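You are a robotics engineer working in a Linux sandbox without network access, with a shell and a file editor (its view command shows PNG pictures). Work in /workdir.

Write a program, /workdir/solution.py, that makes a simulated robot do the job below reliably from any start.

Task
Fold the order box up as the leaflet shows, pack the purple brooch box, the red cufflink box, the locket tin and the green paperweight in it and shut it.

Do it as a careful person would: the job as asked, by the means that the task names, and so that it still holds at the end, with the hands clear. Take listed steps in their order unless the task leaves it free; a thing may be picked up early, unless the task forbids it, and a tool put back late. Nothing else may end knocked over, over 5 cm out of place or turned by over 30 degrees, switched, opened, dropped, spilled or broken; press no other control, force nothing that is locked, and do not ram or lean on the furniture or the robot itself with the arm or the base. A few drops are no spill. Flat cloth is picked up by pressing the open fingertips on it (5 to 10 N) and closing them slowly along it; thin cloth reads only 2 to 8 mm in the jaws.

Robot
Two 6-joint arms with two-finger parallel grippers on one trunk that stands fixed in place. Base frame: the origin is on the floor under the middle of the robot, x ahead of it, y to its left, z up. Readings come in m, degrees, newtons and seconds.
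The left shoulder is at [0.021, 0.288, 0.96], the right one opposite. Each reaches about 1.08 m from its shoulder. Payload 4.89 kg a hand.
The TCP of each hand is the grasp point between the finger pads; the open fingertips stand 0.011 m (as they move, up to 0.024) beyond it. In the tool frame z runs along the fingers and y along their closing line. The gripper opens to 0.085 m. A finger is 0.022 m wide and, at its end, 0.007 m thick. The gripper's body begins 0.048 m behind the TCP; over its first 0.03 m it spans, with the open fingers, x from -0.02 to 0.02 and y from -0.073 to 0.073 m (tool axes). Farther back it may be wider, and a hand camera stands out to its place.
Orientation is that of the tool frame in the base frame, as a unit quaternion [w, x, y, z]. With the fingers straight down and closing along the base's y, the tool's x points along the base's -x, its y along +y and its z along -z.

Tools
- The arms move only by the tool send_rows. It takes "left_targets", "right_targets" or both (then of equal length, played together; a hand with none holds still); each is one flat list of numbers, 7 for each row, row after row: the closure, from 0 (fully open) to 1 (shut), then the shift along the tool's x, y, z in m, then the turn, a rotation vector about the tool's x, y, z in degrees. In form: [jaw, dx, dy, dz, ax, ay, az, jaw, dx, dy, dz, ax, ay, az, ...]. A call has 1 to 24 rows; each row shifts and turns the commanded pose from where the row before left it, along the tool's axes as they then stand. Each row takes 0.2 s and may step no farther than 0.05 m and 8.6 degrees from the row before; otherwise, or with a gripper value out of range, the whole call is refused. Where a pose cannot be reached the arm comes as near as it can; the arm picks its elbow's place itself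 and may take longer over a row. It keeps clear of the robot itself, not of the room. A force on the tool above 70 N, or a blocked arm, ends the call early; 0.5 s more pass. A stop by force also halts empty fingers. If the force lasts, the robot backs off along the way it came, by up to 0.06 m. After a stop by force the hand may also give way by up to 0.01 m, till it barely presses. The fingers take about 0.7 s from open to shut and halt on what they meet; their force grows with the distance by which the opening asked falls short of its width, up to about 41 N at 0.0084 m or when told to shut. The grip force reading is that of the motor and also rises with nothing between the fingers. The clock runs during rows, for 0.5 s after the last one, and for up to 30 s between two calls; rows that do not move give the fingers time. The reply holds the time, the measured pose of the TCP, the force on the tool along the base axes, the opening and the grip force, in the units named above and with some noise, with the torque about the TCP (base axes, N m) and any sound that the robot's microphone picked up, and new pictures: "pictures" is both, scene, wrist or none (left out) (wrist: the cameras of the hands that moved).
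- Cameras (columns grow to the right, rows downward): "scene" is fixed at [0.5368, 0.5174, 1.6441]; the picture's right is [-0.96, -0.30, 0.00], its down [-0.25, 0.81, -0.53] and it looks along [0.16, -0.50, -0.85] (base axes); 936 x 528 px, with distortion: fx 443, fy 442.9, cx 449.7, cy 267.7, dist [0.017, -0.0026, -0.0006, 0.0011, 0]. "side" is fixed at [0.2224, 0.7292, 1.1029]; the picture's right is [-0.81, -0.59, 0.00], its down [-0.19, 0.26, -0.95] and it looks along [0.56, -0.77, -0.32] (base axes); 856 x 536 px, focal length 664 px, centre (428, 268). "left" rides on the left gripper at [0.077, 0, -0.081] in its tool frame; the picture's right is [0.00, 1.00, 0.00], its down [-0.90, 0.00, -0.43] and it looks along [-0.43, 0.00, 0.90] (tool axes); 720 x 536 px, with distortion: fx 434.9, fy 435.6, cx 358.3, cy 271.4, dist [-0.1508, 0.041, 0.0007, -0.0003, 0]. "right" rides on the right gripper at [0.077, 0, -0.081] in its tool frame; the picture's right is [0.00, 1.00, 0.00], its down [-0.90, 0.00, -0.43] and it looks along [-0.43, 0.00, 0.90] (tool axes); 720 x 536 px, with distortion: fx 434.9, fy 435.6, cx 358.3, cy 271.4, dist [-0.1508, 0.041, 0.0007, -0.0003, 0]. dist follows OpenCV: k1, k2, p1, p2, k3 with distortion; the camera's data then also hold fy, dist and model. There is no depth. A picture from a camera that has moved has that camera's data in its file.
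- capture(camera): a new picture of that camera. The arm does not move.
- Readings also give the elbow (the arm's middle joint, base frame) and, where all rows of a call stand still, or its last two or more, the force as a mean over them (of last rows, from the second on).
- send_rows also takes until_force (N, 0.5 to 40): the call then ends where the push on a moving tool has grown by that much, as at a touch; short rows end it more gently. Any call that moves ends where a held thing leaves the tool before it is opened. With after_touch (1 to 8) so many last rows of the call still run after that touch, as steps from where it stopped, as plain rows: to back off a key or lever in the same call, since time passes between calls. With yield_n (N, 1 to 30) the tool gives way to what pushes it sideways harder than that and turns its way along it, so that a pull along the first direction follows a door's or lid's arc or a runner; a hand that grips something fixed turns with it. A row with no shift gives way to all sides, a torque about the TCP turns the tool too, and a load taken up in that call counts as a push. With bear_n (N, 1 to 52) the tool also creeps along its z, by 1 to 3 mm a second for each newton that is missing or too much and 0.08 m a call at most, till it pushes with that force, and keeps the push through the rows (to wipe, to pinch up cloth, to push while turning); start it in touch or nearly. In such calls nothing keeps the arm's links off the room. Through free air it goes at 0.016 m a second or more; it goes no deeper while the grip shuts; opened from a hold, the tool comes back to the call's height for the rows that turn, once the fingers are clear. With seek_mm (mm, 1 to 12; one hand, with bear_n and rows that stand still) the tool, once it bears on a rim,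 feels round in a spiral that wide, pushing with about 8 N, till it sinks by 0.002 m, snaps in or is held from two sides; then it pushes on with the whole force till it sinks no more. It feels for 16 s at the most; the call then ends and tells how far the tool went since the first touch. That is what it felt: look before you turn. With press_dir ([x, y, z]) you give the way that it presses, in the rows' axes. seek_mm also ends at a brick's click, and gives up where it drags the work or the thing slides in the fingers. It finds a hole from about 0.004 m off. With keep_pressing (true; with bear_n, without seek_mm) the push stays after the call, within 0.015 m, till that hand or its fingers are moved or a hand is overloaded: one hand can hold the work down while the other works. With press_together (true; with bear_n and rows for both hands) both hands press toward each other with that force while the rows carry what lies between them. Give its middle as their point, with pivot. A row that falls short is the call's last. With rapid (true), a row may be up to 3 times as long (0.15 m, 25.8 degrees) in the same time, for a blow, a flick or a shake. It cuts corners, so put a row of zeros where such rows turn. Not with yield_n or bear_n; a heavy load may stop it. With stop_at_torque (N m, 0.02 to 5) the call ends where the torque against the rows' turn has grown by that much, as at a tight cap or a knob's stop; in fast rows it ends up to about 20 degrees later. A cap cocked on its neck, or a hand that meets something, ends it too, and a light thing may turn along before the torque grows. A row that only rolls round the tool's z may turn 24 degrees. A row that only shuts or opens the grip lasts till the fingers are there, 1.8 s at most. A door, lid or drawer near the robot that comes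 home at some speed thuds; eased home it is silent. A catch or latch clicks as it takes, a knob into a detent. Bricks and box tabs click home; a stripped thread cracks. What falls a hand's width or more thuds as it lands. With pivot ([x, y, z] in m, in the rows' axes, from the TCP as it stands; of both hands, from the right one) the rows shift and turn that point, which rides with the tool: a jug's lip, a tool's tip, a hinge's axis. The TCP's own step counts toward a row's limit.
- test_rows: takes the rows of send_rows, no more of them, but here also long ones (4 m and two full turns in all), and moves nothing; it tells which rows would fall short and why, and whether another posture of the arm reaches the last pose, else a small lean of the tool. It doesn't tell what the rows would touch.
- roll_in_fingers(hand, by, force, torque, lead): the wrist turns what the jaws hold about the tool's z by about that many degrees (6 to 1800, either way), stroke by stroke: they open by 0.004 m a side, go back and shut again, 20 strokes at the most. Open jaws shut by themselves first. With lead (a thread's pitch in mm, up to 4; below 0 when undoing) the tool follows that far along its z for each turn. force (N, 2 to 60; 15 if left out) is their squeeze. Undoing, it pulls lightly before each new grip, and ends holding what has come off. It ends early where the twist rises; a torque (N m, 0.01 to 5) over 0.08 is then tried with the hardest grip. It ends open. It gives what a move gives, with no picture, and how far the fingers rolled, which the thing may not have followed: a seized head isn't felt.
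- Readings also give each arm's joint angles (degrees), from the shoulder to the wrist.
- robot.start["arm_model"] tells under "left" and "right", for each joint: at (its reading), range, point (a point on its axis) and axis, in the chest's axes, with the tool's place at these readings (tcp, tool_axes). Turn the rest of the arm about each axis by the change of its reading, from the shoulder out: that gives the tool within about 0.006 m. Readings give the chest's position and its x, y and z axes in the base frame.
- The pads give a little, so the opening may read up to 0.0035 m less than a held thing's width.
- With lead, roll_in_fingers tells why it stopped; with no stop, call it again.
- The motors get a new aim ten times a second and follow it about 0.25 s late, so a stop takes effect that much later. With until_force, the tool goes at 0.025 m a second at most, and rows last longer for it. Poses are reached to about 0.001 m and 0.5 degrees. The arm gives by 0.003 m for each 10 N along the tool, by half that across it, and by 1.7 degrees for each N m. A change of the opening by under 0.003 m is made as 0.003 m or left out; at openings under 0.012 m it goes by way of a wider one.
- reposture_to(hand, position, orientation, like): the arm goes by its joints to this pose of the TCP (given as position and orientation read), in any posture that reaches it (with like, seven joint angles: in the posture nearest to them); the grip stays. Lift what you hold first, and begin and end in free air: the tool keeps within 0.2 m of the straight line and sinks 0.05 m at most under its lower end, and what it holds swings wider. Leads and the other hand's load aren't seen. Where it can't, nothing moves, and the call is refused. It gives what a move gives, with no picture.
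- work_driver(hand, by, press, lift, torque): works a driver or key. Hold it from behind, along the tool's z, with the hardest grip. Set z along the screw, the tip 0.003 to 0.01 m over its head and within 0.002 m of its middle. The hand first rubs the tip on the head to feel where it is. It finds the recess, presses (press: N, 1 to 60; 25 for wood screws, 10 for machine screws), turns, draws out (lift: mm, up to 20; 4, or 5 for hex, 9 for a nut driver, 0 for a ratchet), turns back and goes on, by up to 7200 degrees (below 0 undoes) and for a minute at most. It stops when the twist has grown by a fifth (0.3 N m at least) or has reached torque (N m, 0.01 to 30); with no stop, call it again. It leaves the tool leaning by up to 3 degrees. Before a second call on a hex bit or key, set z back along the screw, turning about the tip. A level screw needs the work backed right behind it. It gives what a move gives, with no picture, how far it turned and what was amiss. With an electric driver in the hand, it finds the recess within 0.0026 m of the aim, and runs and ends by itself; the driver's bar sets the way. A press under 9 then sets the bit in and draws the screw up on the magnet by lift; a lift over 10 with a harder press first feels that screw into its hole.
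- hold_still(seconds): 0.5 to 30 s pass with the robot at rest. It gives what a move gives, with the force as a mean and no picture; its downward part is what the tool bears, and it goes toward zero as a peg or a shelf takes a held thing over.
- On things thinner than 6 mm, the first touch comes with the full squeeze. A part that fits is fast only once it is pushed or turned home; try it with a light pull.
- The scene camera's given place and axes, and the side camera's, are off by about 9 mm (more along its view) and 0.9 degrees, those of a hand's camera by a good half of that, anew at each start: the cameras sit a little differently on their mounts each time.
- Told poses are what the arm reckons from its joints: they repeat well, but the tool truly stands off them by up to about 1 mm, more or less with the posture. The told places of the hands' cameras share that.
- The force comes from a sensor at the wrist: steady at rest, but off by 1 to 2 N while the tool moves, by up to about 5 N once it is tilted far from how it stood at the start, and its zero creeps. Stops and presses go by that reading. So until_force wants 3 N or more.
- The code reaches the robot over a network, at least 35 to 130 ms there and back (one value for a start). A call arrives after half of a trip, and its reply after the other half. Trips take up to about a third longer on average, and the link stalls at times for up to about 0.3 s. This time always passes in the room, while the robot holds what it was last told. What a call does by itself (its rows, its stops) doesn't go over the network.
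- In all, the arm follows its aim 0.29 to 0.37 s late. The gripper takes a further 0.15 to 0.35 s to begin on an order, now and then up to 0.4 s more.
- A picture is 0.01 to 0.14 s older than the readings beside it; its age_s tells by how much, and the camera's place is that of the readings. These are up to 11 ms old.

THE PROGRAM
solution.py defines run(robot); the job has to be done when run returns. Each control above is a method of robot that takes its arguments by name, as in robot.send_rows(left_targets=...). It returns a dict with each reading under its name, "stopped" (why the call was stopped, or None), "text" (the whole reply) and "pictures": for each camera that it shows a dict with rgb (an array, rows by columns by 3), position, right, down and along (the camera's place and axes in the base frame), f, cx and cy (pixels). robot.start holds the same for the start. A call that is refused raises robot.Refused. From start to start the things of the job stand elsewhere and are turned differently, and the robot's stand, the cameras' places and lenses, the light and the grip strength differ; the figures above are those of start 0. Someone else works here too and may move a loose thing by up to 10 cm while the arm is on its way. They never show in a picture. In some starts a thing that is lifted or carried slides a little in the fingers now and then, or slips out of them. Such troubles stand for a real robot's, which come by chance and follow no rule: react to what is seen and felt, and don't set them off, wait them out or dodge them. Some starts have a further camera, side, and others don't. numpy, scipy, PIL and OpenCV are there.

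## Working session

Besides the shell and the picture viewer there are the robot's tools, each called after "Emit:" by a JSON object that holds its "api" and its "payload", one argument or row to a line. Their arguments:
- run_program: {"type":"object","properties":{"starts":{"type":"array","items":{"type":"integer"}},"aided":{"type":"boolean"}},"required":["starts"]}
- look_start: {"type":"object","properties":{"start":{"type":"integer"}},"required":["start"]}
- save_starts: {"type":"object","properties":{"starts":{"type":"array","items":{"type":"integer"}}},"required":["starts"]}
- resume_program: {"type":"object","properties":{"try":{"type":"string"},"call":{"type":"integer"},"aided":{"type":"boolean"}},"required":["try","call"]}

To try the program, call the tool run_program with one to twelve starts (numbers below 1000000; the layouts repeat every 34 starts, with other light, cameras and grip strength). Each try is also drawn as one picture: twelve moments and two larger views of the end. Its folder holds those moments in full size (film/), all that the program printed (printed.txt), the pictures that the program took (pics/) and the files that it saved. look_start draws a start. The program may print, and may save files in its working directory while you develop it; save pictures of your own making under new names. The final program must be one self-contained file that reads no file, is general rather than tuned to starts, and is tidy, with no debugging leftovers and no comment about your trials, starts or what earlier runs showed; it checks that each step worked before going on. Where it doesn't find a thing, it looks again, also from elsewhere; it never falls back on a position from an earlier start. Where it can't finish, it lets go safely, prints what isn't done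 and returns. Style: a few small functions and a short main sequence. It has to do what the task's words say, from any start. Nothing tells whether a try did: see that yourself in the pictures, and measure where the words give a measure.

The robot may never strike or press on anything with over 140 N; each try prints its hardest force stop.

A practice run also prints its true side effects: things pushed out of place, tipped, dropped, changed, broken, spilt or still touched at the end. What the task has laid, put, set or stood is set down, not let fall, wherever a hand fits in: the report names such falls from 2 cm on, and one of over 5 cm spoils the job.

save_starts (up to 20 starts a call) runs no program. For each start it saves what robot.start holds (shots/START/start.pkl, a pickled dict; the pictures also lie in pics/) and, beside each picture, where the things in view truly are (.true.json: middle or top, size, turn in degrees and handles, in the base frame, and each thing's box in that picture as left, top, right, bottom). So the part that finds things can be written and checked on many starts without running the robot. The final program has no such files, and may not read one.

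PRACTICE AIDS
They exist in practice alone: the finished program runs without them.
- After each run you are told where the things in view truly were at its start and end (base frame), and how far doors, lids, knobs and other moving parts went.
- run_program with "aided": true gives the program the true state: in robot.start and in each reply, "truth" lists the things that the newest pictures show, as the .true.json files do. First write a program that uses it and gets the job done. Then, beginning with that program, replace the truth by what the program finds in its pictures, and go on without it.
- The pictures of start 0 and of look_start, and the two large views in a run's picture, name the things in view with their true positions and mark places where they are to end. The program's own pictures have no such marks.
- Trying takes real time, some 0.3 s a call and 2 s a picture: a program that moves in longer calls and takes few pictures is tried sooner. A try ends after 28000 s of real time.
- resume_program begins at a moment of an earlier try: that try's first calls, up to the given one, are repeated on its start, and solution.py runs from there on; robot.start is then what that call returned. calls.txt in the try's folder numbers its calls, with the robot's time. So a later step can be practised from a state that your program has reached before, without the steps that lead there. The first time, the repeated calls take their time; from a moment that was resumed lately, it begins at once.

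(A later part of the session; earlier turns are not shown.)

View /workdir/runs/053_start193/film.png

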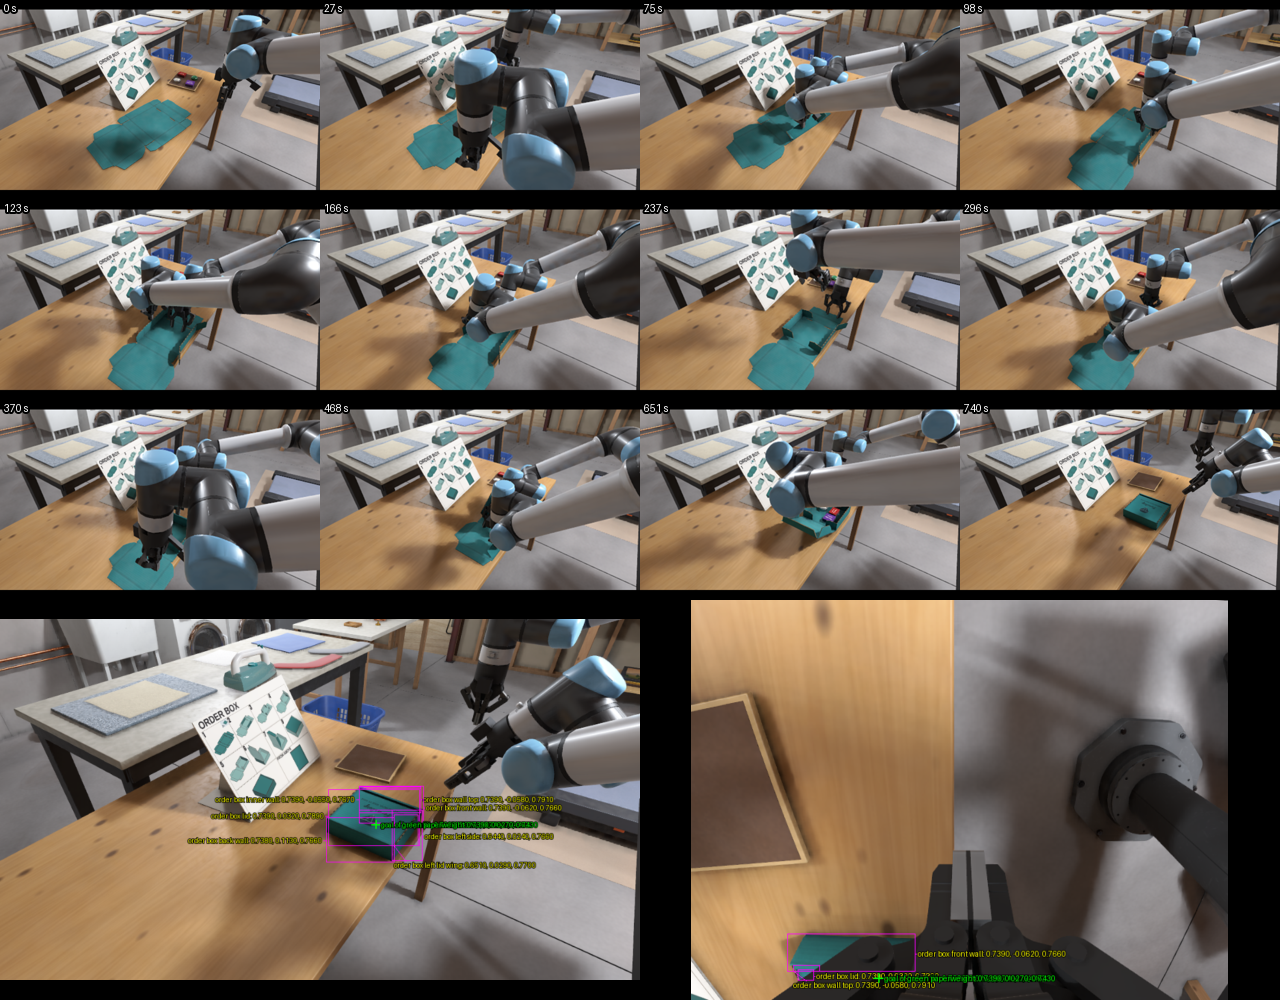

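Emit:
{"api": "run_program", "payload": {
  "starts": [195,197,198,199]
}}

```text
start 195: the program ran to its end; ended at 769 s after 295 calls; force stops 0; side effects: none; picture: runs/054_start195/film.png
truly, at the start (base frame, m): order box middle [0.802, 0.102, 0.741], turned 20.0 degrees; purple brooch box middle [0.807, -0.274, 0.762], turned 110.0 degrees; order box inside top [0.801, 0.103, 0.743], turned 20.0 degrees; red cufflink box middle [0.869, -0.162, 0.762], turned 100.0 degrees; locket tin middle [0.782, -0.187, 0.761], turned 106.0 degrees; green paperweight middle [0.894, -0.248, 0.762], turned 106.0 degrees; order box lid middle [0.729, 0.306, 0.741], turned to -0.0 degrees (shut 90.0, open 0.0); order box left lid wing middle [0.625, 0.273, 0.741], turned to 0.0 degrees (shut 90.0, open 0.0); order box back wall middle [0.764, 0.206, 0.741], turned to -0.0 degrees (shut 90.0, open 0.0); order box lid flap middle [0.695, 0.402, 0.741], turned to 0.0 degrees (shut 90.0, open 0.0); order box left back ear middle [0.652, 0.166, 0.741], turned to 0.0 degrees (shut 90.0, open 0.0); order box right lid wing middle [0.83, 0.346, 0.741], turned to 0.0 degrees (shut 90.0, open 0.0); order box right back ear middle [0.876, 0.246, 0.741], turned to 0.0 degrees (shut 90.0, open 0.0); brown project board middle [0.838, -0.218, 0.746], turned 106.0 degrees; order box left side middle [0.689, 0.062, 0.741], turned to 0.0 degrees (shut 90.0, open 0.0); order box right side middle [0.914, 0.142, 0.741], turned to 0.0 degrees (shut 90.0, open 0.0)
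truly, at the end (base frame, m): order box middle [0.741, 0.03, 0.741], turned -2.0 degrees; purple brooch box middle [0.71, 0.067, 0.753], turned 88.0 degrees; order box inside top [0.741, 0.032, 0.743], turned -2.0 degrees; red cufflink box middle [0.707, 0.005, 0.753], turned 88.0 degrees; locket tin middle [0.774, 0.001, 0.752], turned 117.0 degrees; green paperweight middle [0.776, 0.063, 0.753], turned 119.0 degrees; order box left lid wing middle [0.654, 0.037, 0.771], turned to 98.1 degrees (shut 90.0, open 0.0); order box left side middle [0.647, 0.034, 0.766], turned to 91.3 degrees (shut 90.0, open 0.0); order box left back ear middle [0.677, 0.116, 0.765], turned to 89.5 degrees (shut 90.0, open 0.0); order box left front ear middle [0.673, -0.051, 0.765], turned to 89.6 degrees (shut 90.0, open 0.0); order box lid middle [0.741, 0.037, 0.79], turned to 93.1 degrees (shut 90.0, open 0.0); order box wall top middle [0.738, -0.053, 0.791], turned to 84.7 degrees (shut 90.0, open 0.0); order box lid flap middle [0.738, -0.045, 0.769], turned to 86.6 degrees (shut 90.0, open 0.0); order box inner wall middle [0.738, -0.05, 0.767], turned to 94.4 degrees (shut 90.0, open 0.0); order box back wall middle [0.744, 0.118, 0.766], turned to 87.5 degrees (shut 90.0, open 0.0); order box front wall middle [0.737, -0.057, 0.766], turned to 89.4 degrees (shut 90.0, open 0.0)
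truly, parts that move: order box lid turns from 90 (shut) to 0 (open) degrees: -0 at the start, -0.9 to 93.1 on the way, 93.1 at the end; order box left lid wing turns from 90 (shut) to 0 (open) degrees: 0 at the start, -0.3 to 164.8 on the way, 98.1 at the end; order box back wall turns from 90 (shut) to 0 (open) degrees: -0 at the start, -0.1 to 90.6 on the way, 87.5 at the end; order box lid flap turns from 90 (shut) to 0 (open) degrees: 0 at the start, 0 to 99.9 on the way, 86.6 at the end; order box left back ear turns from 90 (shut) to 0 (open) degrees: 0 at the start, -55.8 to 160.5 on the way, 89.5 at the end; order box right lid wing turns from 90 (shut) to 0 (open) degrees: 0 at the start, 0 to 164.1 on the way, 97.6 at the end; order box right back ear turns from 90 (shut) to 0 (open) degrees: 0 at the start, -62.7 to 163.2 on the way, 89.4 at the end; order box left side turns from 90 (shut) to 0 (open) degrees: 0 at the start, 0 to 153.8 on the way, 91.3 at the end
The box is folded, packed and shut.

start 197: the program ran to its end; ended at 737 s after 286 calls; force stops 0; side effects: none; picture: runs/054_start197/film.png
truly, at the start (base frame, m): order box middle [0.746, 0.149, 0.741], turned -15.0 degrees; purple brooch box middle [0.744, -0.289, 0.762], turned 151.0 degrees; order box inside top [0.747, 0.151, 0.743], turned -15.0 degrees; red cufflink box middle [0.718, -0.164, 0.762], turned 141.0 degrees; locket tin middle [0.669, -0.24, 0.761], turned 147.0 degrees; green paperweight middle [0.793, -0.214, 0.762], turned 147.0 degrees; order box left side middle [0.631, 0.181, 0.741], turned to 0.0 degrees (shut 90.0, open 0.0); order box left back ear middle [0.661, 0.288, 0.741], turned to 0.0 degrees (shut 90.0, open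 0.0); brown project board middle [0.731, -0.227, 0.746], turned 147.0 degrees; order box left front ear middle [0.602, 0.072, 0.741], turned to -0.0 degrees (shut 90.0, open 0.0); order box back wall middle [0.776, 0.257, 0.741], turned to -0.0 degrees (shut 90.0, open 0.0); order box front wall middle [0.717, 0.042, 0.741], turned to -0.0 degrees (shut 90.0, open 0.0); order box wall top middle [0.71, 0.015, 0.741], turned to -0.0 degrees (shut 90.0, open 0.0); order box left lid wing middle [0.699, 0.391, 0.741], turned to 0.0 degrees (shut 90.0, open 0.0); order box inner wall middle [0.703, -0.011, 0.741], turned to -0.0 degrees (shut 90.0, open 0.0); order box right side middle [0.861, 0.118, 0.741], turned to 0.0 degrees (shut 90.0, open 0.0)
truly, at the end (base frame, m): order box middle [0.686, 0.146, 0.741], turned -1.0 degrees; purple brooch box middle [0.653, 0.187, 0.753], turned 179.0 degrees; order box inside top [0.686, 0.148, 0.743], turned -1.0 degrees; red cufflink box middle [0.653, 0.123, 0.753], turned -91.0 degrees; locket tin middle [0.717, 0.122, 0.752], turned 169.0 degrees; green paperweight middle [0.719, 0.182, 0.753], turned 171.0 degrees; order box left side middle [0.592, 0.148, 0.766], turned to 91.5 degrees (shut 90.0, open 0.0); order box left lid wing middle [0.598, 0.153, 0.769], turned to 97.2 degrees (shut 90.0, open 0.0); order box left back ear middle [0.621, 0.231, 0.765], turned to 89.5 degrees (shut 90.0, open 0.0); order box left front ear middle [0.62, 0.064, 0.765], turned to 89.6 degrees (shut 90.0, open 0.0); order box lid middle [0.686, 0.154, 0.787], turned to 94.5 degrees (shut 90.0, open 0.0); brown project board middle [0.731, -0.227, 0.746], turned 147.0 degrees; order box wall top middle [0.684, 0.063, 0.791],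 turned to 86.8 degrees (shut 90.0, open 0.0); order box inner wall middle [0.684, 0.067, 0.767], turned to 92.4 degrees (shut 90.0, open 0.0); order box lid flap middle [0.684, 0.071, 0.764], turned to 85.2 degrees (shut 90.0, open 0.0); order box front wall middle [0.684, 0.06, 0.766], turned to 89.4 degrees (shut 90.0, open 0.0)
truly, parts that move: order box left side turns from 90 (shut) to 0 (open) degrees: 0 at the start, 0 to 155.1 on the way, 91.5 at the end; order box left back ear turns from 90 (shut) to 0 (open) degrees: 0 at the start, -59.9 to 163.1 on the way, 89.5 at the end; order box left front ear turns from 90 (shut) to 0 (open) degrees: -0 at the start, -60 to 160.3 on the way, 89.6 at the end; order box back wall turns from 90 (shut) to 0 (open) degrees: -0 at the start, -0.3 to 90.6 on the way, 87.6 at the end; order box front wall turns from 90 (shut) to 0 (open) degrees: -0 at the start, -0.3 to 90.5 on the way, 89.4 at the end; order box wall top turns from 90 (shut) to 0 (open) degrees: -0 at the start, -0.3 to 97.8 on the way, 86.8 at the end; order box left lid wing turns from 90 (shut) to 0 (open) degrees: 0 at the start, -0.4 to 163.9 on the way, 97.2 at the end; order box inner wall turns from 90 (shut) to 0 (open) degrees: -0 at the start, -0 to 108.6 on the way, 92.4 at the end
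The box is folded, packed and shut.

start 198: the program ran to its end; ended at 726 s after 272 calls; force stops 0; side effects: none; picture: runs/054_start198/film.png
truly, at the start (base frame, m): order box middle [0.754, 0.015, 0.741], turned -23.0 degrees; purple brooch box middle [0.848, -0.267, 0.762], turned -69.0 degrees; order box inside top [0.755, 0.016, 0.743], turned -23.0 degrees; red cufflink box middle [0.789, -0.379, 0.762], turned -79.0 degrees; locket tin middle [0.875, -0.353, 0.761], turned -73.0 degrees; green paperweight middle [0.762, -0.293, 0.762], turned -73.0 degrees; order box left side middle [0.644, 0.061, 0.741], turned to 0.0 degrees (shut 90.0, open 0.0); order box left back ear middle [0.687, 0.163, 0.741], turned to 0.0 degrees (shut 90.0, open 0.0); order box left front ear middle [0.6, -0.042, 0.741], turned to -0.0 degrees (shut 90.0, open 0.0); order box left lid wing middle [0.739, 0.26, 0.741], turned to 0.0 degrees (shut 90.0, open 0.0); order box back wall middle [0.797, 0.117, 0.741], turned to -0.0 degrees (shut 90.0, open 0.0); order box front wall middle [0.71, -0.088, 0.741], turned to -0.0 degrees (shut 90.0, open 0.0); order box wall top middle [0.7, -0.113, 0.741], turned to -0.0 degrees (shut 90.0, open 0.0); order box inner wall middle [0.689, -0.139, 0.741], turned to -0.0 degrees (shut 90.0, open 0.0); order box lid middle [0.839, 0.215, 0.741], turned to 0.0 degrees (shut 90.0, open 0.0); brown project board middle [0.818, -0.323, 0.746], turned -73.0 degrees
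truly, at the end (base frame, m): order box middle [0.689, 0.108, 0.741], turned 0.0 degrees; purple brooch box middle [0.656, 0.146, 0.753], turned -90.0 degrees; order box inside top [0.689, 0.11, 0.743], turned 0.0 degrees; red cufflink box middle [0.657, 0.083, 0.753], turned -89.0 degrees; locket tin middle [0.723, 0.083, 0.752], turned -56.0 degrees; green paperweight middle [0.723, 0.144, 0.753], turned -57.0 degrees; order box left lid wing middle [0.602, 0.112, 0.772], turned to 98.8 degrees (shut 90.0, open 0.0); order box left side middle [0.595, 0.108, 0.766], turned to 91.0 degrees (shut 90.0, open 0.0); order box left back ear middle [0.623, 0.192, 0.765], turned to 89.5 degrees (shut 90.0, open 0.0); order box left front ear middle [0.624, 0.025, 0.765], turned to 89.6 degrees (shut 90.0, open 0.0); order box lid middle [0.689, 0.115, 0.791], turned to 92.1 degrees (shut 90.0, open 0.0); order box wall top middle [0.689, 0.024, 0.791], turned to 85.2 degrees (shut 90.0, open 0.0); order box lid flap middle [0.689, 0.033, 0.772], turned to 87.4 degrees (shut 90.0, open 0.0); order box inner wall middle [0.689, 0.028, 0.767], turned to 93.9 degrees (shut 90.0, open 0.0); order box back wall middle [0.689, 0.196, 0.766], turned to 87.4 degrees (shut 90.0, open 0.0); order box front wall middle [0.689, 0.021, 0.766], turned to 89.4 degrees (shut 90.0, open 0.0)
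truly, parts that move: order box left side turns from 90 (shut) to 0 (open) degrees: 0 at the start, 0 to 155.3 on the way, 91 at the end; order box left back ear turns from 90 (shut) to 0 (open) degrees: 0 at the start, -60.8 to 162.1 on the way, 89.5 at the end; order box left front ear turns from 90 (shut) to 0 (open) degrees: -0 at the start, -60.9 to 161.4 on the way, 89.6 at the end; order box left lid wing turns from 90 (shut) to 0 (open) degrees: 0 at the start, -0.3 to 165.9 on the way, 98.8 at the end; order box back wall turns from 90 (shut) to 0 (open) degrees: -0 at the start, -0 to 90.6 on the way, 87.4 at the end; order box front wall turns from 90 (shut) to 0 (open) degrees: -0 at the start, -0.4 to 90.5 on the way, 89.4 at the end; order box wall top turns from 90 (shut) to 0 (open) degrees: -0 at the start, -0.4 to 98 on the way, 85.2 at the end; order box inner wall turns from 90 (shut) to 0 (open) degrees: -0 at the start, -0 to 108.9 on the way, 93.9 at the end
The box is folded, packed and shut.

start 199: the program ran to its end; ended at 697 s after 268 calls; force stops 0; side effects: none; picture: runs/054_start199/film.png
truly, at the start (base frame, m): order box middle [0.775, 0.19, 0.741], turned -9.0 degrees; purple brooch box middle [0.782, -0.236, 0.762], turned 169.0 degrees; order box inside top [0.775, 0.192, 0.743], turned -9.0 degrees; red cufflink box middle [0.719, -0.126, 0.762], turned 159.0 degrees; locket tin middle [0.695, -0.213, 0.761], turned 165.0 degrees; green paperweight middle [0.806, -0.15, 0.762], turned 165.0 degrees; brown project board middle [0.75, -0.181, 0.746], turned 165.0 degrees; order box left side middle [0.658, 0.21, 0.741], turned to 0.0 degrees (shut 90.0, open 0.0); order box left front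 ear middle [0.639, 0.099, 0.741], turned to -0.0 degrees (shut 90.0, open 0.0); order box left back ear middle [0.676, 0.319, 0.741], turned to 0.0 degrees (shut 90.0, open 0.0); order box front wall middle [0.757, 0.08, 0.741], turned to -0.0 degrees (shut 90.0, open 0.0); order box wall top middle [0.752, 0.053, 0.741], turned to -0.0 degrees (shut 90.0, open 0.0); order box inner wall middle [0.748, 0.026, 0.741], turned to -0.0 degrees (shut 90.0, open 0.0); order box back wall middle [0.793, 0.3, 0.741], turned to -0.0 degrees (shut 90.0, open 0.0); order box left lid wing middle [0.704, 0.426, 0.741], turned to 0.0 degrees (shut 90.0, open 0.0)
truly, at the end (base frame, m): order box middle [0.69, 0.171, 0.741], turned 0.0 degrees; purple brooch box middle [0.657, 0.206, 0.753], turned -180.0 degrees; order box inside top [0.69, 0.173, 0.743], turned 0.0 degrees; red cufflink box middle [0.658, 0.147, 0.753], turned -90.0 degrees; locket tin middle [0.724, 0.144, 0.752], turned 177.0 degrees; green paperweight middle [0.723, 0.205, 0.753], turned -169.0 degrees; order box left lid wing middle [0.603, 0.176, 0.77], turned to 97.9 degrees (shut 90.0, open 0.0); order box left side middle [0.596, 0.171, 0.766], turned to 91.3 degrees (shut 90.0, open 0.0); order box left back ear middle [0.624, 0.255, 0.765], turned to 89.5 degrees (shut 90.0, open 0.0); order box left front ear middle [0.626, 0.088, 0.765], turned to 89.6 degrees (shut 90.0, open 0.0); order box lid middle [0.69, 0.178, 0.789], turned to 93.7 degrees (shut 90.0, open 0.0); order box wall top middle [0.69, 0.088, 0.791], turned to 86.3 degrees (shut 90.0, open 0.0); order box lid flap middle [0.69, 0.096, 0.767], turned to 86.0 degrees (shut 90.0, open 0.0); order box inner wall middle [0.69, 0.091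, 0.767], turned to 92.8 degrees (shut 90.0, open 0.0); order box front wall middle [0.69, 0.084, 0.766], turned to 89.4 degrees (shut 90.0, open 0.0); order box back wall middle [0.691, 0.259, 0.766], turned to 87.5 degrees (shut 90.0, open 0.0)
truly, parts that move: order box left side turns from 90 (shut) to 0 (open) degrees: 0 at the start, 0 to 156.2 on the way, 91.3 at the end; order box left front ear turns from 90 (shut) to 0 (open) degrees: -0 at the start, -63.6 to 159.7 on the way, 89.6 at the end; order box left back ear turns from 90 (shut) to 0 (open) degrees: 0 at the start, -63.5 to 162.4 on the way, 89.5 at the end; order box front wall turns from 90 (shut) to 0 (open) degrees: -0 at the start, -0.3 to 90.5 on the way, 89.4 at the end; order box wall top turns from 90 (shut) to 0 (open) degrees: -0 at the start, -0.4 to 98.6 on the way, 86.3 at the end; order box inner wall turns from 90 (shut) to 0 (open) degrees: -0 at the start, -0 to 107.5 on the way, 92.8 at the end; order box back wall turns from 90 (shut) to 0 (open) degrees: -0 at the start, -0 to 90.6 on the way, 87.5 at the end; order box left lid wing turns from 90 (shut) to 0 (open) degrees: 0 at the start, -0.2 to 164.6 on the way, 97.9 at the end
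The box is folded, packed and shut.
```

Emit:
{"api": "run_program", "payload": {
  "starts": [200,201,202,203]
}}

```text
start 200: the program ran to its end; ended at 746 s after 281 calls; force stops 0; side effects: none; picture: runs/055_start200/film.png
truly, at the start (base frame, m): order box middle [0.813, 0.197, 0.741], turned -39.0 degrees; purple brooch box middle [0.897, -0.116, 0.762], turned -102.0 degrees; order box inside top [0.814, 0.198, 0.743], turned -39.0 degrees; red cufflink box middle [0.786, -0.178, 0.762], turned -112.0 degrees; locket tin middle [0.872, -0.202, 0.761], turned -106.0 degrees; green paperweight middle [0.811, -0.091, 0.762], turned -106.0 degrees; order box left front ear middle [0.65, 0.186, 0.741], turned to -0.0 degrees (shut 90.0, open 0.0); order box inner wall middle [0.707, 0.068, 0.741], turned to -0.0 degrees (shut 90.0, open 0.0); order box wall top middle [0.725, 0.089, 0.741], turned to -0.0 degrees (shut 90.0, open 0.0); order box left side middle [0.721, 0.273, 0.741], turned to 0.0 degrees (shut 90.0, open 0.0); order box front wall middle [0.743, 0.111, 0.741], turned to -0.0 degrees (shut 90.0, open 0.0); brown project board middle [0.842, -0.147, 0.746], turned -106.0 degrees; order box left back ear middle [0.791, 0.358, 0.741], turned to 0.0 degrees (shut 90.0, open 0.0); order box right front ear middle [0.834, 0.035, 0.741], turned to -0.0 degrees (shut 90.0, open 0.0); order box back wall middle [0.884, 0.283, 0.741], turned to -0.0 degrees (shut 90.0, open 0.0); order box right side middle [0.905, 0.121, 0.741], turned to 0.0 degrees (shut 90.0, open 0.0)
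truly, at the end (base frame, m): order box middle [0.742, 0.08, 0.741], turned 0.0 degrees; purple brooch box middle [0.708, 0.114, 0.753], turned -90.0 degrees; order box inside top [0.742, 0.082, 0.743], turned 0.0 degrees; red cufflink box middle [0.708, 0.052, 0.753], turned -90.0 degrees; locket tin middle [0.776, 0.05, 0.752], turned -92.0 degrees; green paperweight middle [0.775, 0.113, 0.753], turned -89.0 degrees; order box left lid wing middle [0.654, 0.085, 0.771], turned to 96.4 degrees (shut 90.0, open 0.0); order box left side middle [0.648, 0.08, 0.766], turned to 90.9 degrees (shut 90.0, open 0.0); order box left back ear middle [0.676, 0.164, 0.766], turned to 89.5 degrees (shut 90.0, open 0.0); order box left front ear middle [0.677, -0.003, 0.766], turned to 89.6 degrees (shut 90.0, open 0.0); order box lid middle [0.742, 0.087, 0.79], turned to 93.1 degrees (shut 90.0, open 0.0); order box wall top middle [0.742, -0.004, 0.791], turned to 83.8 degrees (shut 90.0, open 0.0); order box lid flap middle [0.742, 0.005, 0.769], turned to 86.6 degrees (shut 90.0, open 0.0); order box inner wall middle [0.742, 0.0, 0.767], turned to 95.3 degrees (shut 90.0, open 0.0); order box back wall middle [0.743, 0.168, 0.766], turned to 87.5 degrees (shut 90.0, open 0.0); order box front wall middle [0.742, -0.007, 0.766], turned to 89.4 degrees (shut 90.0, open 0.0)
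truly, parts that move: order box left front ear turns from 90 (shut) to 0 (open) degrees: -0 at the start, -63.7 to 158.8 on the way, 89.6 at the end; order box inner wall turns from 90 (shut) to 0 (open) degrees: -0 at the start, -0 to 108.7 on the way, 95.3 at the end; order box wall top turns from 90 (shut) to 0 (open) degrees: -0 at the start, -0.3 to 98.2 on the way, 83.8 at the end; order box left side turns from 90 (shut) to 0 (open) degrees: 0 at the start, 0 to 156.2 on the way, 90.9 at the end; order box front wall turns from 90 (shut) to 0 (open) degrees: -0 at the start, -0.3 to 90.5 on the way, 89.4 at the end; order box left back ear turns from 90 (shut) to 0 (open) degrees: 0 at the start, -63.7 to 161 on the way, 89.5 at the end; order box right front ear turns from 90 (shut) to 0 (open) degrees: -0 at the start, -62.4 to 159.9 on the way, 89.6 at the end; order box back wall turns from 90 (shut) to 0 (open) degrees: -0 at the start, -0 to 90.6 on the way, 87.5 at the end
The box is folded, packed and shut.

start 201: the program ran to its end; ended at 777 s after 296 calls; force stops 0; side effects: none; picture: runs/055_start201/film.png
truly, at the start (base frame, m): order box middle [0.801, 0.244, 0.741], turned 30.0 degrees; purple brooch box middle [0.916, -0.159, 0.762], turned -143.0 degrees; order box inside top [0.8, 0.245, 0.743], turned 30.0 degrees; red cufflink box middle [0.792, -0.133, 0.762], turned -153.0 degrees; locket tin middle [0.841, -0.208, 0.761], turned -147.0 degrees; green paperweight middle [0.867, -0.084, 0.762], turned -147.0 degrees; order box left back ear middle [0.642, 0.28, 0.741], turned to 0.0 degrees (shut 90.0, open 0.0); order box left lid wing middle [0.596, 0.38, 0.741], turned to 0.0 degrees (shut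 90.0, open 0.0); order box back wall middle [0.745, 0.34, 0.741], turned to -0.0 degrees (shut 90.0, open 0.0); order box lid middle [0.692, 0.432, 0.741], turned to -0.0 degrees (shut 90.0, open 0.0); order box left side middle [0.698, 0.184, 0.741], turned to 0.0 degrees (shut 90.0, open 0.0); order box lid flap middle [0.641, 0.52, 0.741], turned to 0.0 degrees (shut 90.0, open 0.0); order box right back ear middle [0.848, 0.4, 0.741], turned to 0.0 degrees (shut 90.0, open 0.0); order box right lid wing middle [0.784, 0.489, 0.741], turned to 0.0 degrees (shut 90.0, open 0.0); order box right side middle [0.904, 0.304, 0.741], turned to 0.0 degrees (shut 90.0, open 0.0); order box left front ear middle [0.754, 0.087, 0.741], turned to -0.0 degrees (shut 90.0, open 0.0)
truly, at the end (base frame, m): order box middle [0.741, 0.085, 0.741], turned -1.0 degrees; purple brooch box middle [0.709, 0.12, 0.753], turned -91.0 degrees; order box inside top [0.741, 0.087, 0.743], turned -1.0 degrees; red cufflink box middle [0.709, 0.057, 0.753], turned -92.0 degrees; locket tin middle [0.777, 0.056, 0.752], turned -130.0 degrees; green paperweight middle [0.776, 0.119, 0.753], turned -131.0 degrees; order box left lid wing middle [0.654, 0.09, 0.771], turned to 97.3 degrees (shut 90.0, open 0.0); order box left side middle [0.647, 0.086, 0.766], turned to 90.8 degrees (shut 90.0, open 0.0); order box left back ear middle [0.676, 0.169, 0.766], turned to 89.5 degrees (shut 90.0, open 0.0); order box left front ear middle [0.675, 0.002, 0.766], turned to 89.6 degrees (shut 90.0, open 0.0); order box lid middle [0.741, 0.092, 0.79], turned to 92.8 degrees (shut 90.0, open 0.0); order box wall top middle [0.74, 0.002, 0.791], turned to 83.3 degrees (shut 90.0, open 0.0); order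 box lid flap middle [0.74, 0.01, 0.77], turned to 86.9 degrees (shut 90.0, open 0.0); order box inner wall middle [0.74, 0.005, 0.767], turned to 95.8 degrees (shut 90.0, open 0.0); order box back wall middle [0.742, 0.173, 0.766], turned to 87.4 degrees (shut 90.0, open 0.0); order box front wall middle [0.74, -0.002, 0.766], turned to 89.5 degrees (shut 90.0, open 0.0)
truly, parts that move: order box left back ear turns from 90 (shut) to 0 (open) degrees: 0 at the start, -52.5 to 162.5 on the way, 89.5 at the end; order box left lid wing turns from 90 (shut) to 0 (open) degrees: 0 at the start, -0.3 to 163.4 on the way, 97.3 at the end; order box back wall turns from 90 (shut) to 0 (open) degrees: -0 at the start, -0 to 90.6 on the way, 87.4 at the end; order box lid turns from 90 (shut) to 0 (open) degrees: -0 at the start, -0.9 to 92.8 on the way, 92.8 at the end; order box left side turns from 90 (shut) to 0 (open) degrees: 0 at the start, 0 to 152.9 on the way, 90.8 at the end; order box lid flap turns from 90 (shut) to 0 (open) degrees: 0 at the start, 0 to 102 on the way, 86.9 at the end; order box right back ear turns from 90 (shut) to 0 (open) degrees: 0 at the start, -63.2 to 162.6 on the way, 89.5 at the end; order box right lid wing turns from 90 (shut) to 0 (open) degrees: 0 at the start, 0 to 163.3 on the way, 97.2 at the end
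The box is folded, packed and shut.

start 202: the program ran to its end; ended at 511 s after 183 calls; force stops 1, the hardest at 70 N; side effects: none; picture: runs/055_start202/film.png
truly, at the start (base frame, m): order box middle [0.787, 0.142, 0.741], turned -36.0 degrees; purple brooch box middle [0.736, -0.2, 0.762], turned 39.0 degrees; order box inside top [0.788, 0.144, 0.743], turned -36.0 degrees; red cufflink box middle [0.862, -0.222, 0.762], turned 29.0 degrees; locket tin middle [0.81, -0.148, 0.761], turned 35.0 degrees; green paperweight middle [0.789, -0.274, 0.762], turned 35.0 degrees; brown project board middle [0.799, -0.211, 0.746], turned 35.0 degrees; order box left side middle [0.69, 0.212, 0.741], turned to 0.0 degrees (shut 90.0, open 0.0); order box left back ear middle [0.755, 0.302, 0.741], turned to 0.0 degrees (shut 90.0, open 0.0); order box left front ear middle [0.625, 0.12, 0.741], turned to -0.0 degrees (shut 90.0, open 0.0); order box inner wall middle [0.69, 0.007, 0.741], turned to 0.0 degrees (shut 90.0, open 0.0); order box left lid wing middle [0.827, 0.385, 0.741], turned to 0.0 degrees (shut 90.0, open 0.0); order box back wall middle [0.852, 0.233, 0.741], turned to -0.0 degrees (shut 90.0, open 0.0); order box wall top middle [0.706, 0.029, 0.741], turned to -0.0 degrees (shut 90.0, open 0.0); order box front wall middle [0.722, 0.052, 0.741], turned to -0.0 degrees (shut 90.0, open 0.0); order box right front ear middle [0.819, -0.018, 0.741], turned to -0.0 degrees (shut 90.0, open 0.0)
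truly, at the end (base frame, m): order box middle [0.741, 0.03, 0.741], turned 0.0 degrees; purple brooch box middle [0.736, -0.2, 0.762], turned 39.0 degrees; order box inside top [0.741, 0.032, 0.743], turned 0.0 degrees; red cufflink box middle [0.862, -0.222, 0.762], turned 29.0 degrees; locket tin middle [0.81, -0.148, 0.761], turned 35.0 degrees; green paperweight middle [0.789, -0.274, 0.762], turned 35.0 degrees; brown project board middle [0.799, -0.211, 0.746], turned 35.0 degrees; order box lid flap middle [0.741, 0.233, 0.913], turned to -0.5 degrees (shut 90.0, open 0.0); order box left front ear middle [0.677, -0.054, 0.765], turned to 89.6 degrees (shut 90.0, open 0.0); order box wall top middle [0.741, -0.054, 0.791], turned to 82.8 degrees (shut 90.0, open 0.0); order box front wall middle [0.741, -0.057, 0.766], turned to 89.5 degrees (shut 90.0, open 0.0); order box inner wall middle [0.741, -0.05, 0.767], turned to 96.3 degrees (shut 90.0, open 0.0); order box lid middle [0.741, 0.195, 0.818], turned to 67.4 degrees (shut 90.0, open 0.0); order box left side middle [0.647, 0.03, 0.766], turned to 91.2 degrees (shut 90.0, open 0.0); order box left lid wing middle [0.632, 0.196, 0.821], turned to 0.0 degrees (shut 90.0, open 0.0); order box right front ear middle [0.806, -0.053, 0.765], turned to 89.6 degrees (shut 90.0, open 0.0)
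truly, parts that move: order box left side turns from 90 (shut) to 0 (open) degrees: 0 at the start, 0 to 154.4 on the way, 91.2 at the end; order box left back ear turns from 90 (shut) to 0 (open) degrees: 0 at the start, -57.7 to 164.1 on the way, 92.8 at the end; order box left front ear turns from 90 (shut) to 0 (open) degrees: -0 at the start, -57.8 to 160.9 on the way, 89.6 at the end; order box inner wall turns from 90 (shut) to 0 (open) degrees: 0 at the start, 0 to 108.6 on the way, 96.3 at the end; order box left lid wing turns from 90 (shut) to 0 (open) degrees: 0 at the start, 0 to 0 on the way, 0 at the end; order box back wall turns from 90 (shut) to 0 (open) degrees: -0 at the start, -0.1 to 8.2 on the way, 1 at the end; order box wall top turns from 90 (shut) to 0 (open) degrees: -0 at the start, -0.2 to 98.8 on the way, 82.8 at the end; order box front wall turns from 90 (shut) to 0 (open) degrees: -0 at the start, -0.3 to 90.5 on the way, 89.5 at the end
An attempt ended early: stopped in row 3 (right hand): the force on the tool passed its limit at 70 N (the readings are from after the stop); the commanded pose is now the measured one
Stopped: the box does not look as it should. Not done: folding the box, packing it and shutting it.

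start 203: the program ran to its end; ended at 481 s after 172 calls; force stops 0; side effects: none; picture: runs/055_start203/film.png
truly, at the start (base frame, m): order box middle [0.736, 0.259, 0.741], turned -23.0 degrees; purple brooch box middle [0.813, -0.175, 0.762], turned -132.0 degrees; order box inside top [0.737, 0.26, 0.743], turned -23.0 degrees; red cufflink box middle [0.686, -0.173, 0.762], turned -142.0 degrees; locket tin middle [0.749, -0.238, 0.761], turned -136.0 degrees; green paperweight middle [0.751, -0.111, 0.762], turned -136.0 degrees; order box left side middle [0.626, 0.306, 0.741], turned to 0.0 degrees (shut 90.0, open 0.0); order box left front ear middle [0.582, 0.203, 0.741], turned to -0.0 degrees (shut 90.0, open 0.0); order box front wall middle [0.692, 0.156, 0.741], turned to -0.0 degrees (shut 90.0, open 0.0); order box wall top middle [0.68, 0.131, 0.741], turned to -0.0 degrees (shut 90.0, open 0.0); order box left back ear middle [0.671, 0.407, 0.741], turned to 0.0 degrees (shut 90.0, open 0.0); order box back wall middle [0.78, 0.361, 0.741], turned to -0.0 degrees (shut 90.0, open 0.0); order box inner wall middle [0.67, 0.106, 0.741], turned to -0.0 degrees (shut 90.0, open 0.0); order box right side middle [0.845, 0.211, 0.741], turned to 0.0 degrees (shut 90.0, open 0.0); order box right front ear middle [0.8, 0.108, 0.741], turned to -0.0 degrees (shut 90.0, open 0.0); order box right back ear middle [0.889, 0.313, 0.741], turned to 0.0 degrees (shut 90.0, open 0.0)
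truly, at the end (base frame, m): order box middle [0.692, 0.163, 0.741], turned 0.0 degrees; purple brooch box middle [0.813, -0.175, 0.762], turned -132.0 degrees; order box inside top [0.692, 0.165, 0.743], turned 0.0 degrees; red cufflink box middle [0.686, -0.173, 0.762], turned -142.0 degrees; locket tin middle [0.749, -0.238, 0.761], turned -136.0 degrees; green paperweight middle [0.751, -0.111, 0.762], turned -136.0 degrees; order box lid flap middle [0.693, 0.365, 0.914], turned to 0.0 degrees (shut 90.0, open 0.0); brown project board middle [0.75, -0.174, 0.746], turned -136.0 degrees; order box lid middle [0.693, 0.328, 0.819], turned to 67.2 degrees (shut 90.0, open 0.0); order box right lid wing middle [0.802, 0.329, 0.822], turned to 0.0 degrees (shut 90.0, open 0.0); order box left lid wing middle [0.584, 0.33, 0.822], turned to 0.0 degrees (shut 90.0, open 0.0); order box wall top middle [0.692, 0.08, 0.791], turned to 84.9 degrees (shut 90.0, open 0.0); order box right back ear middle [0.759, 0.246, 0.765], turned to 90.6 degrees (shut 90.0, open 0.0); order box right side middle [0.786, 0.163, 0.766], turned to 91.4 degrees (shut 90.0, open 0.0); order box left back ear middle [0.626, 0.245, 0.765], turned to 93.3 degrees (shut 90.0, open 0.0); order box inner wall middle [0.692, 0.084, 0.767], turned to 94.2 degrees (shut 90.0, open 0.0)
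truly, parts that move: order box left side turns from 90 (shut) to 0 (open) degrees: 0 at the start, 0 to 154.3 on the way, 91.3 at the end; order box left front ear turns from 90 (shut) to 0 (open) degrees: -0 at the start, -57.3 to 160.8 on the way, 89.6 at the end; order box front wall turns from 90 (shut) to 0 (open) degrees: -0 at the start, -0.3 to 90.5 on the way, 89.4 at the end; order box wall top turns from 90 (shut) to 0 (open) degrees: -0 at the start, -0.5 to 97.6 on the way, 84.9 at the end; order box left back ear turns from 90 (shut) to 0 (open) degrees: 0 at the start, -57.3 to 162.8 on the way, 93.3 at the end; order box back wall turns from 90 (shut) to 0 (open) degrees: -0 at the start, -0.2 to 8.9 on the way, 1.6 at the end; order box inner wall turns from 90 (shut) to 0 (open) degrees: -0 at the start, -0 to 108.4 on the way, 94.2 at the end; order box right side turns from 90 (shut) to 0 (open) degrees: 0 at the start, 0 to 156.9 on the way, 91.4 at the end
Stopped: the box does not look as it should. Not done: folding the box, packing it and shutting it.
```

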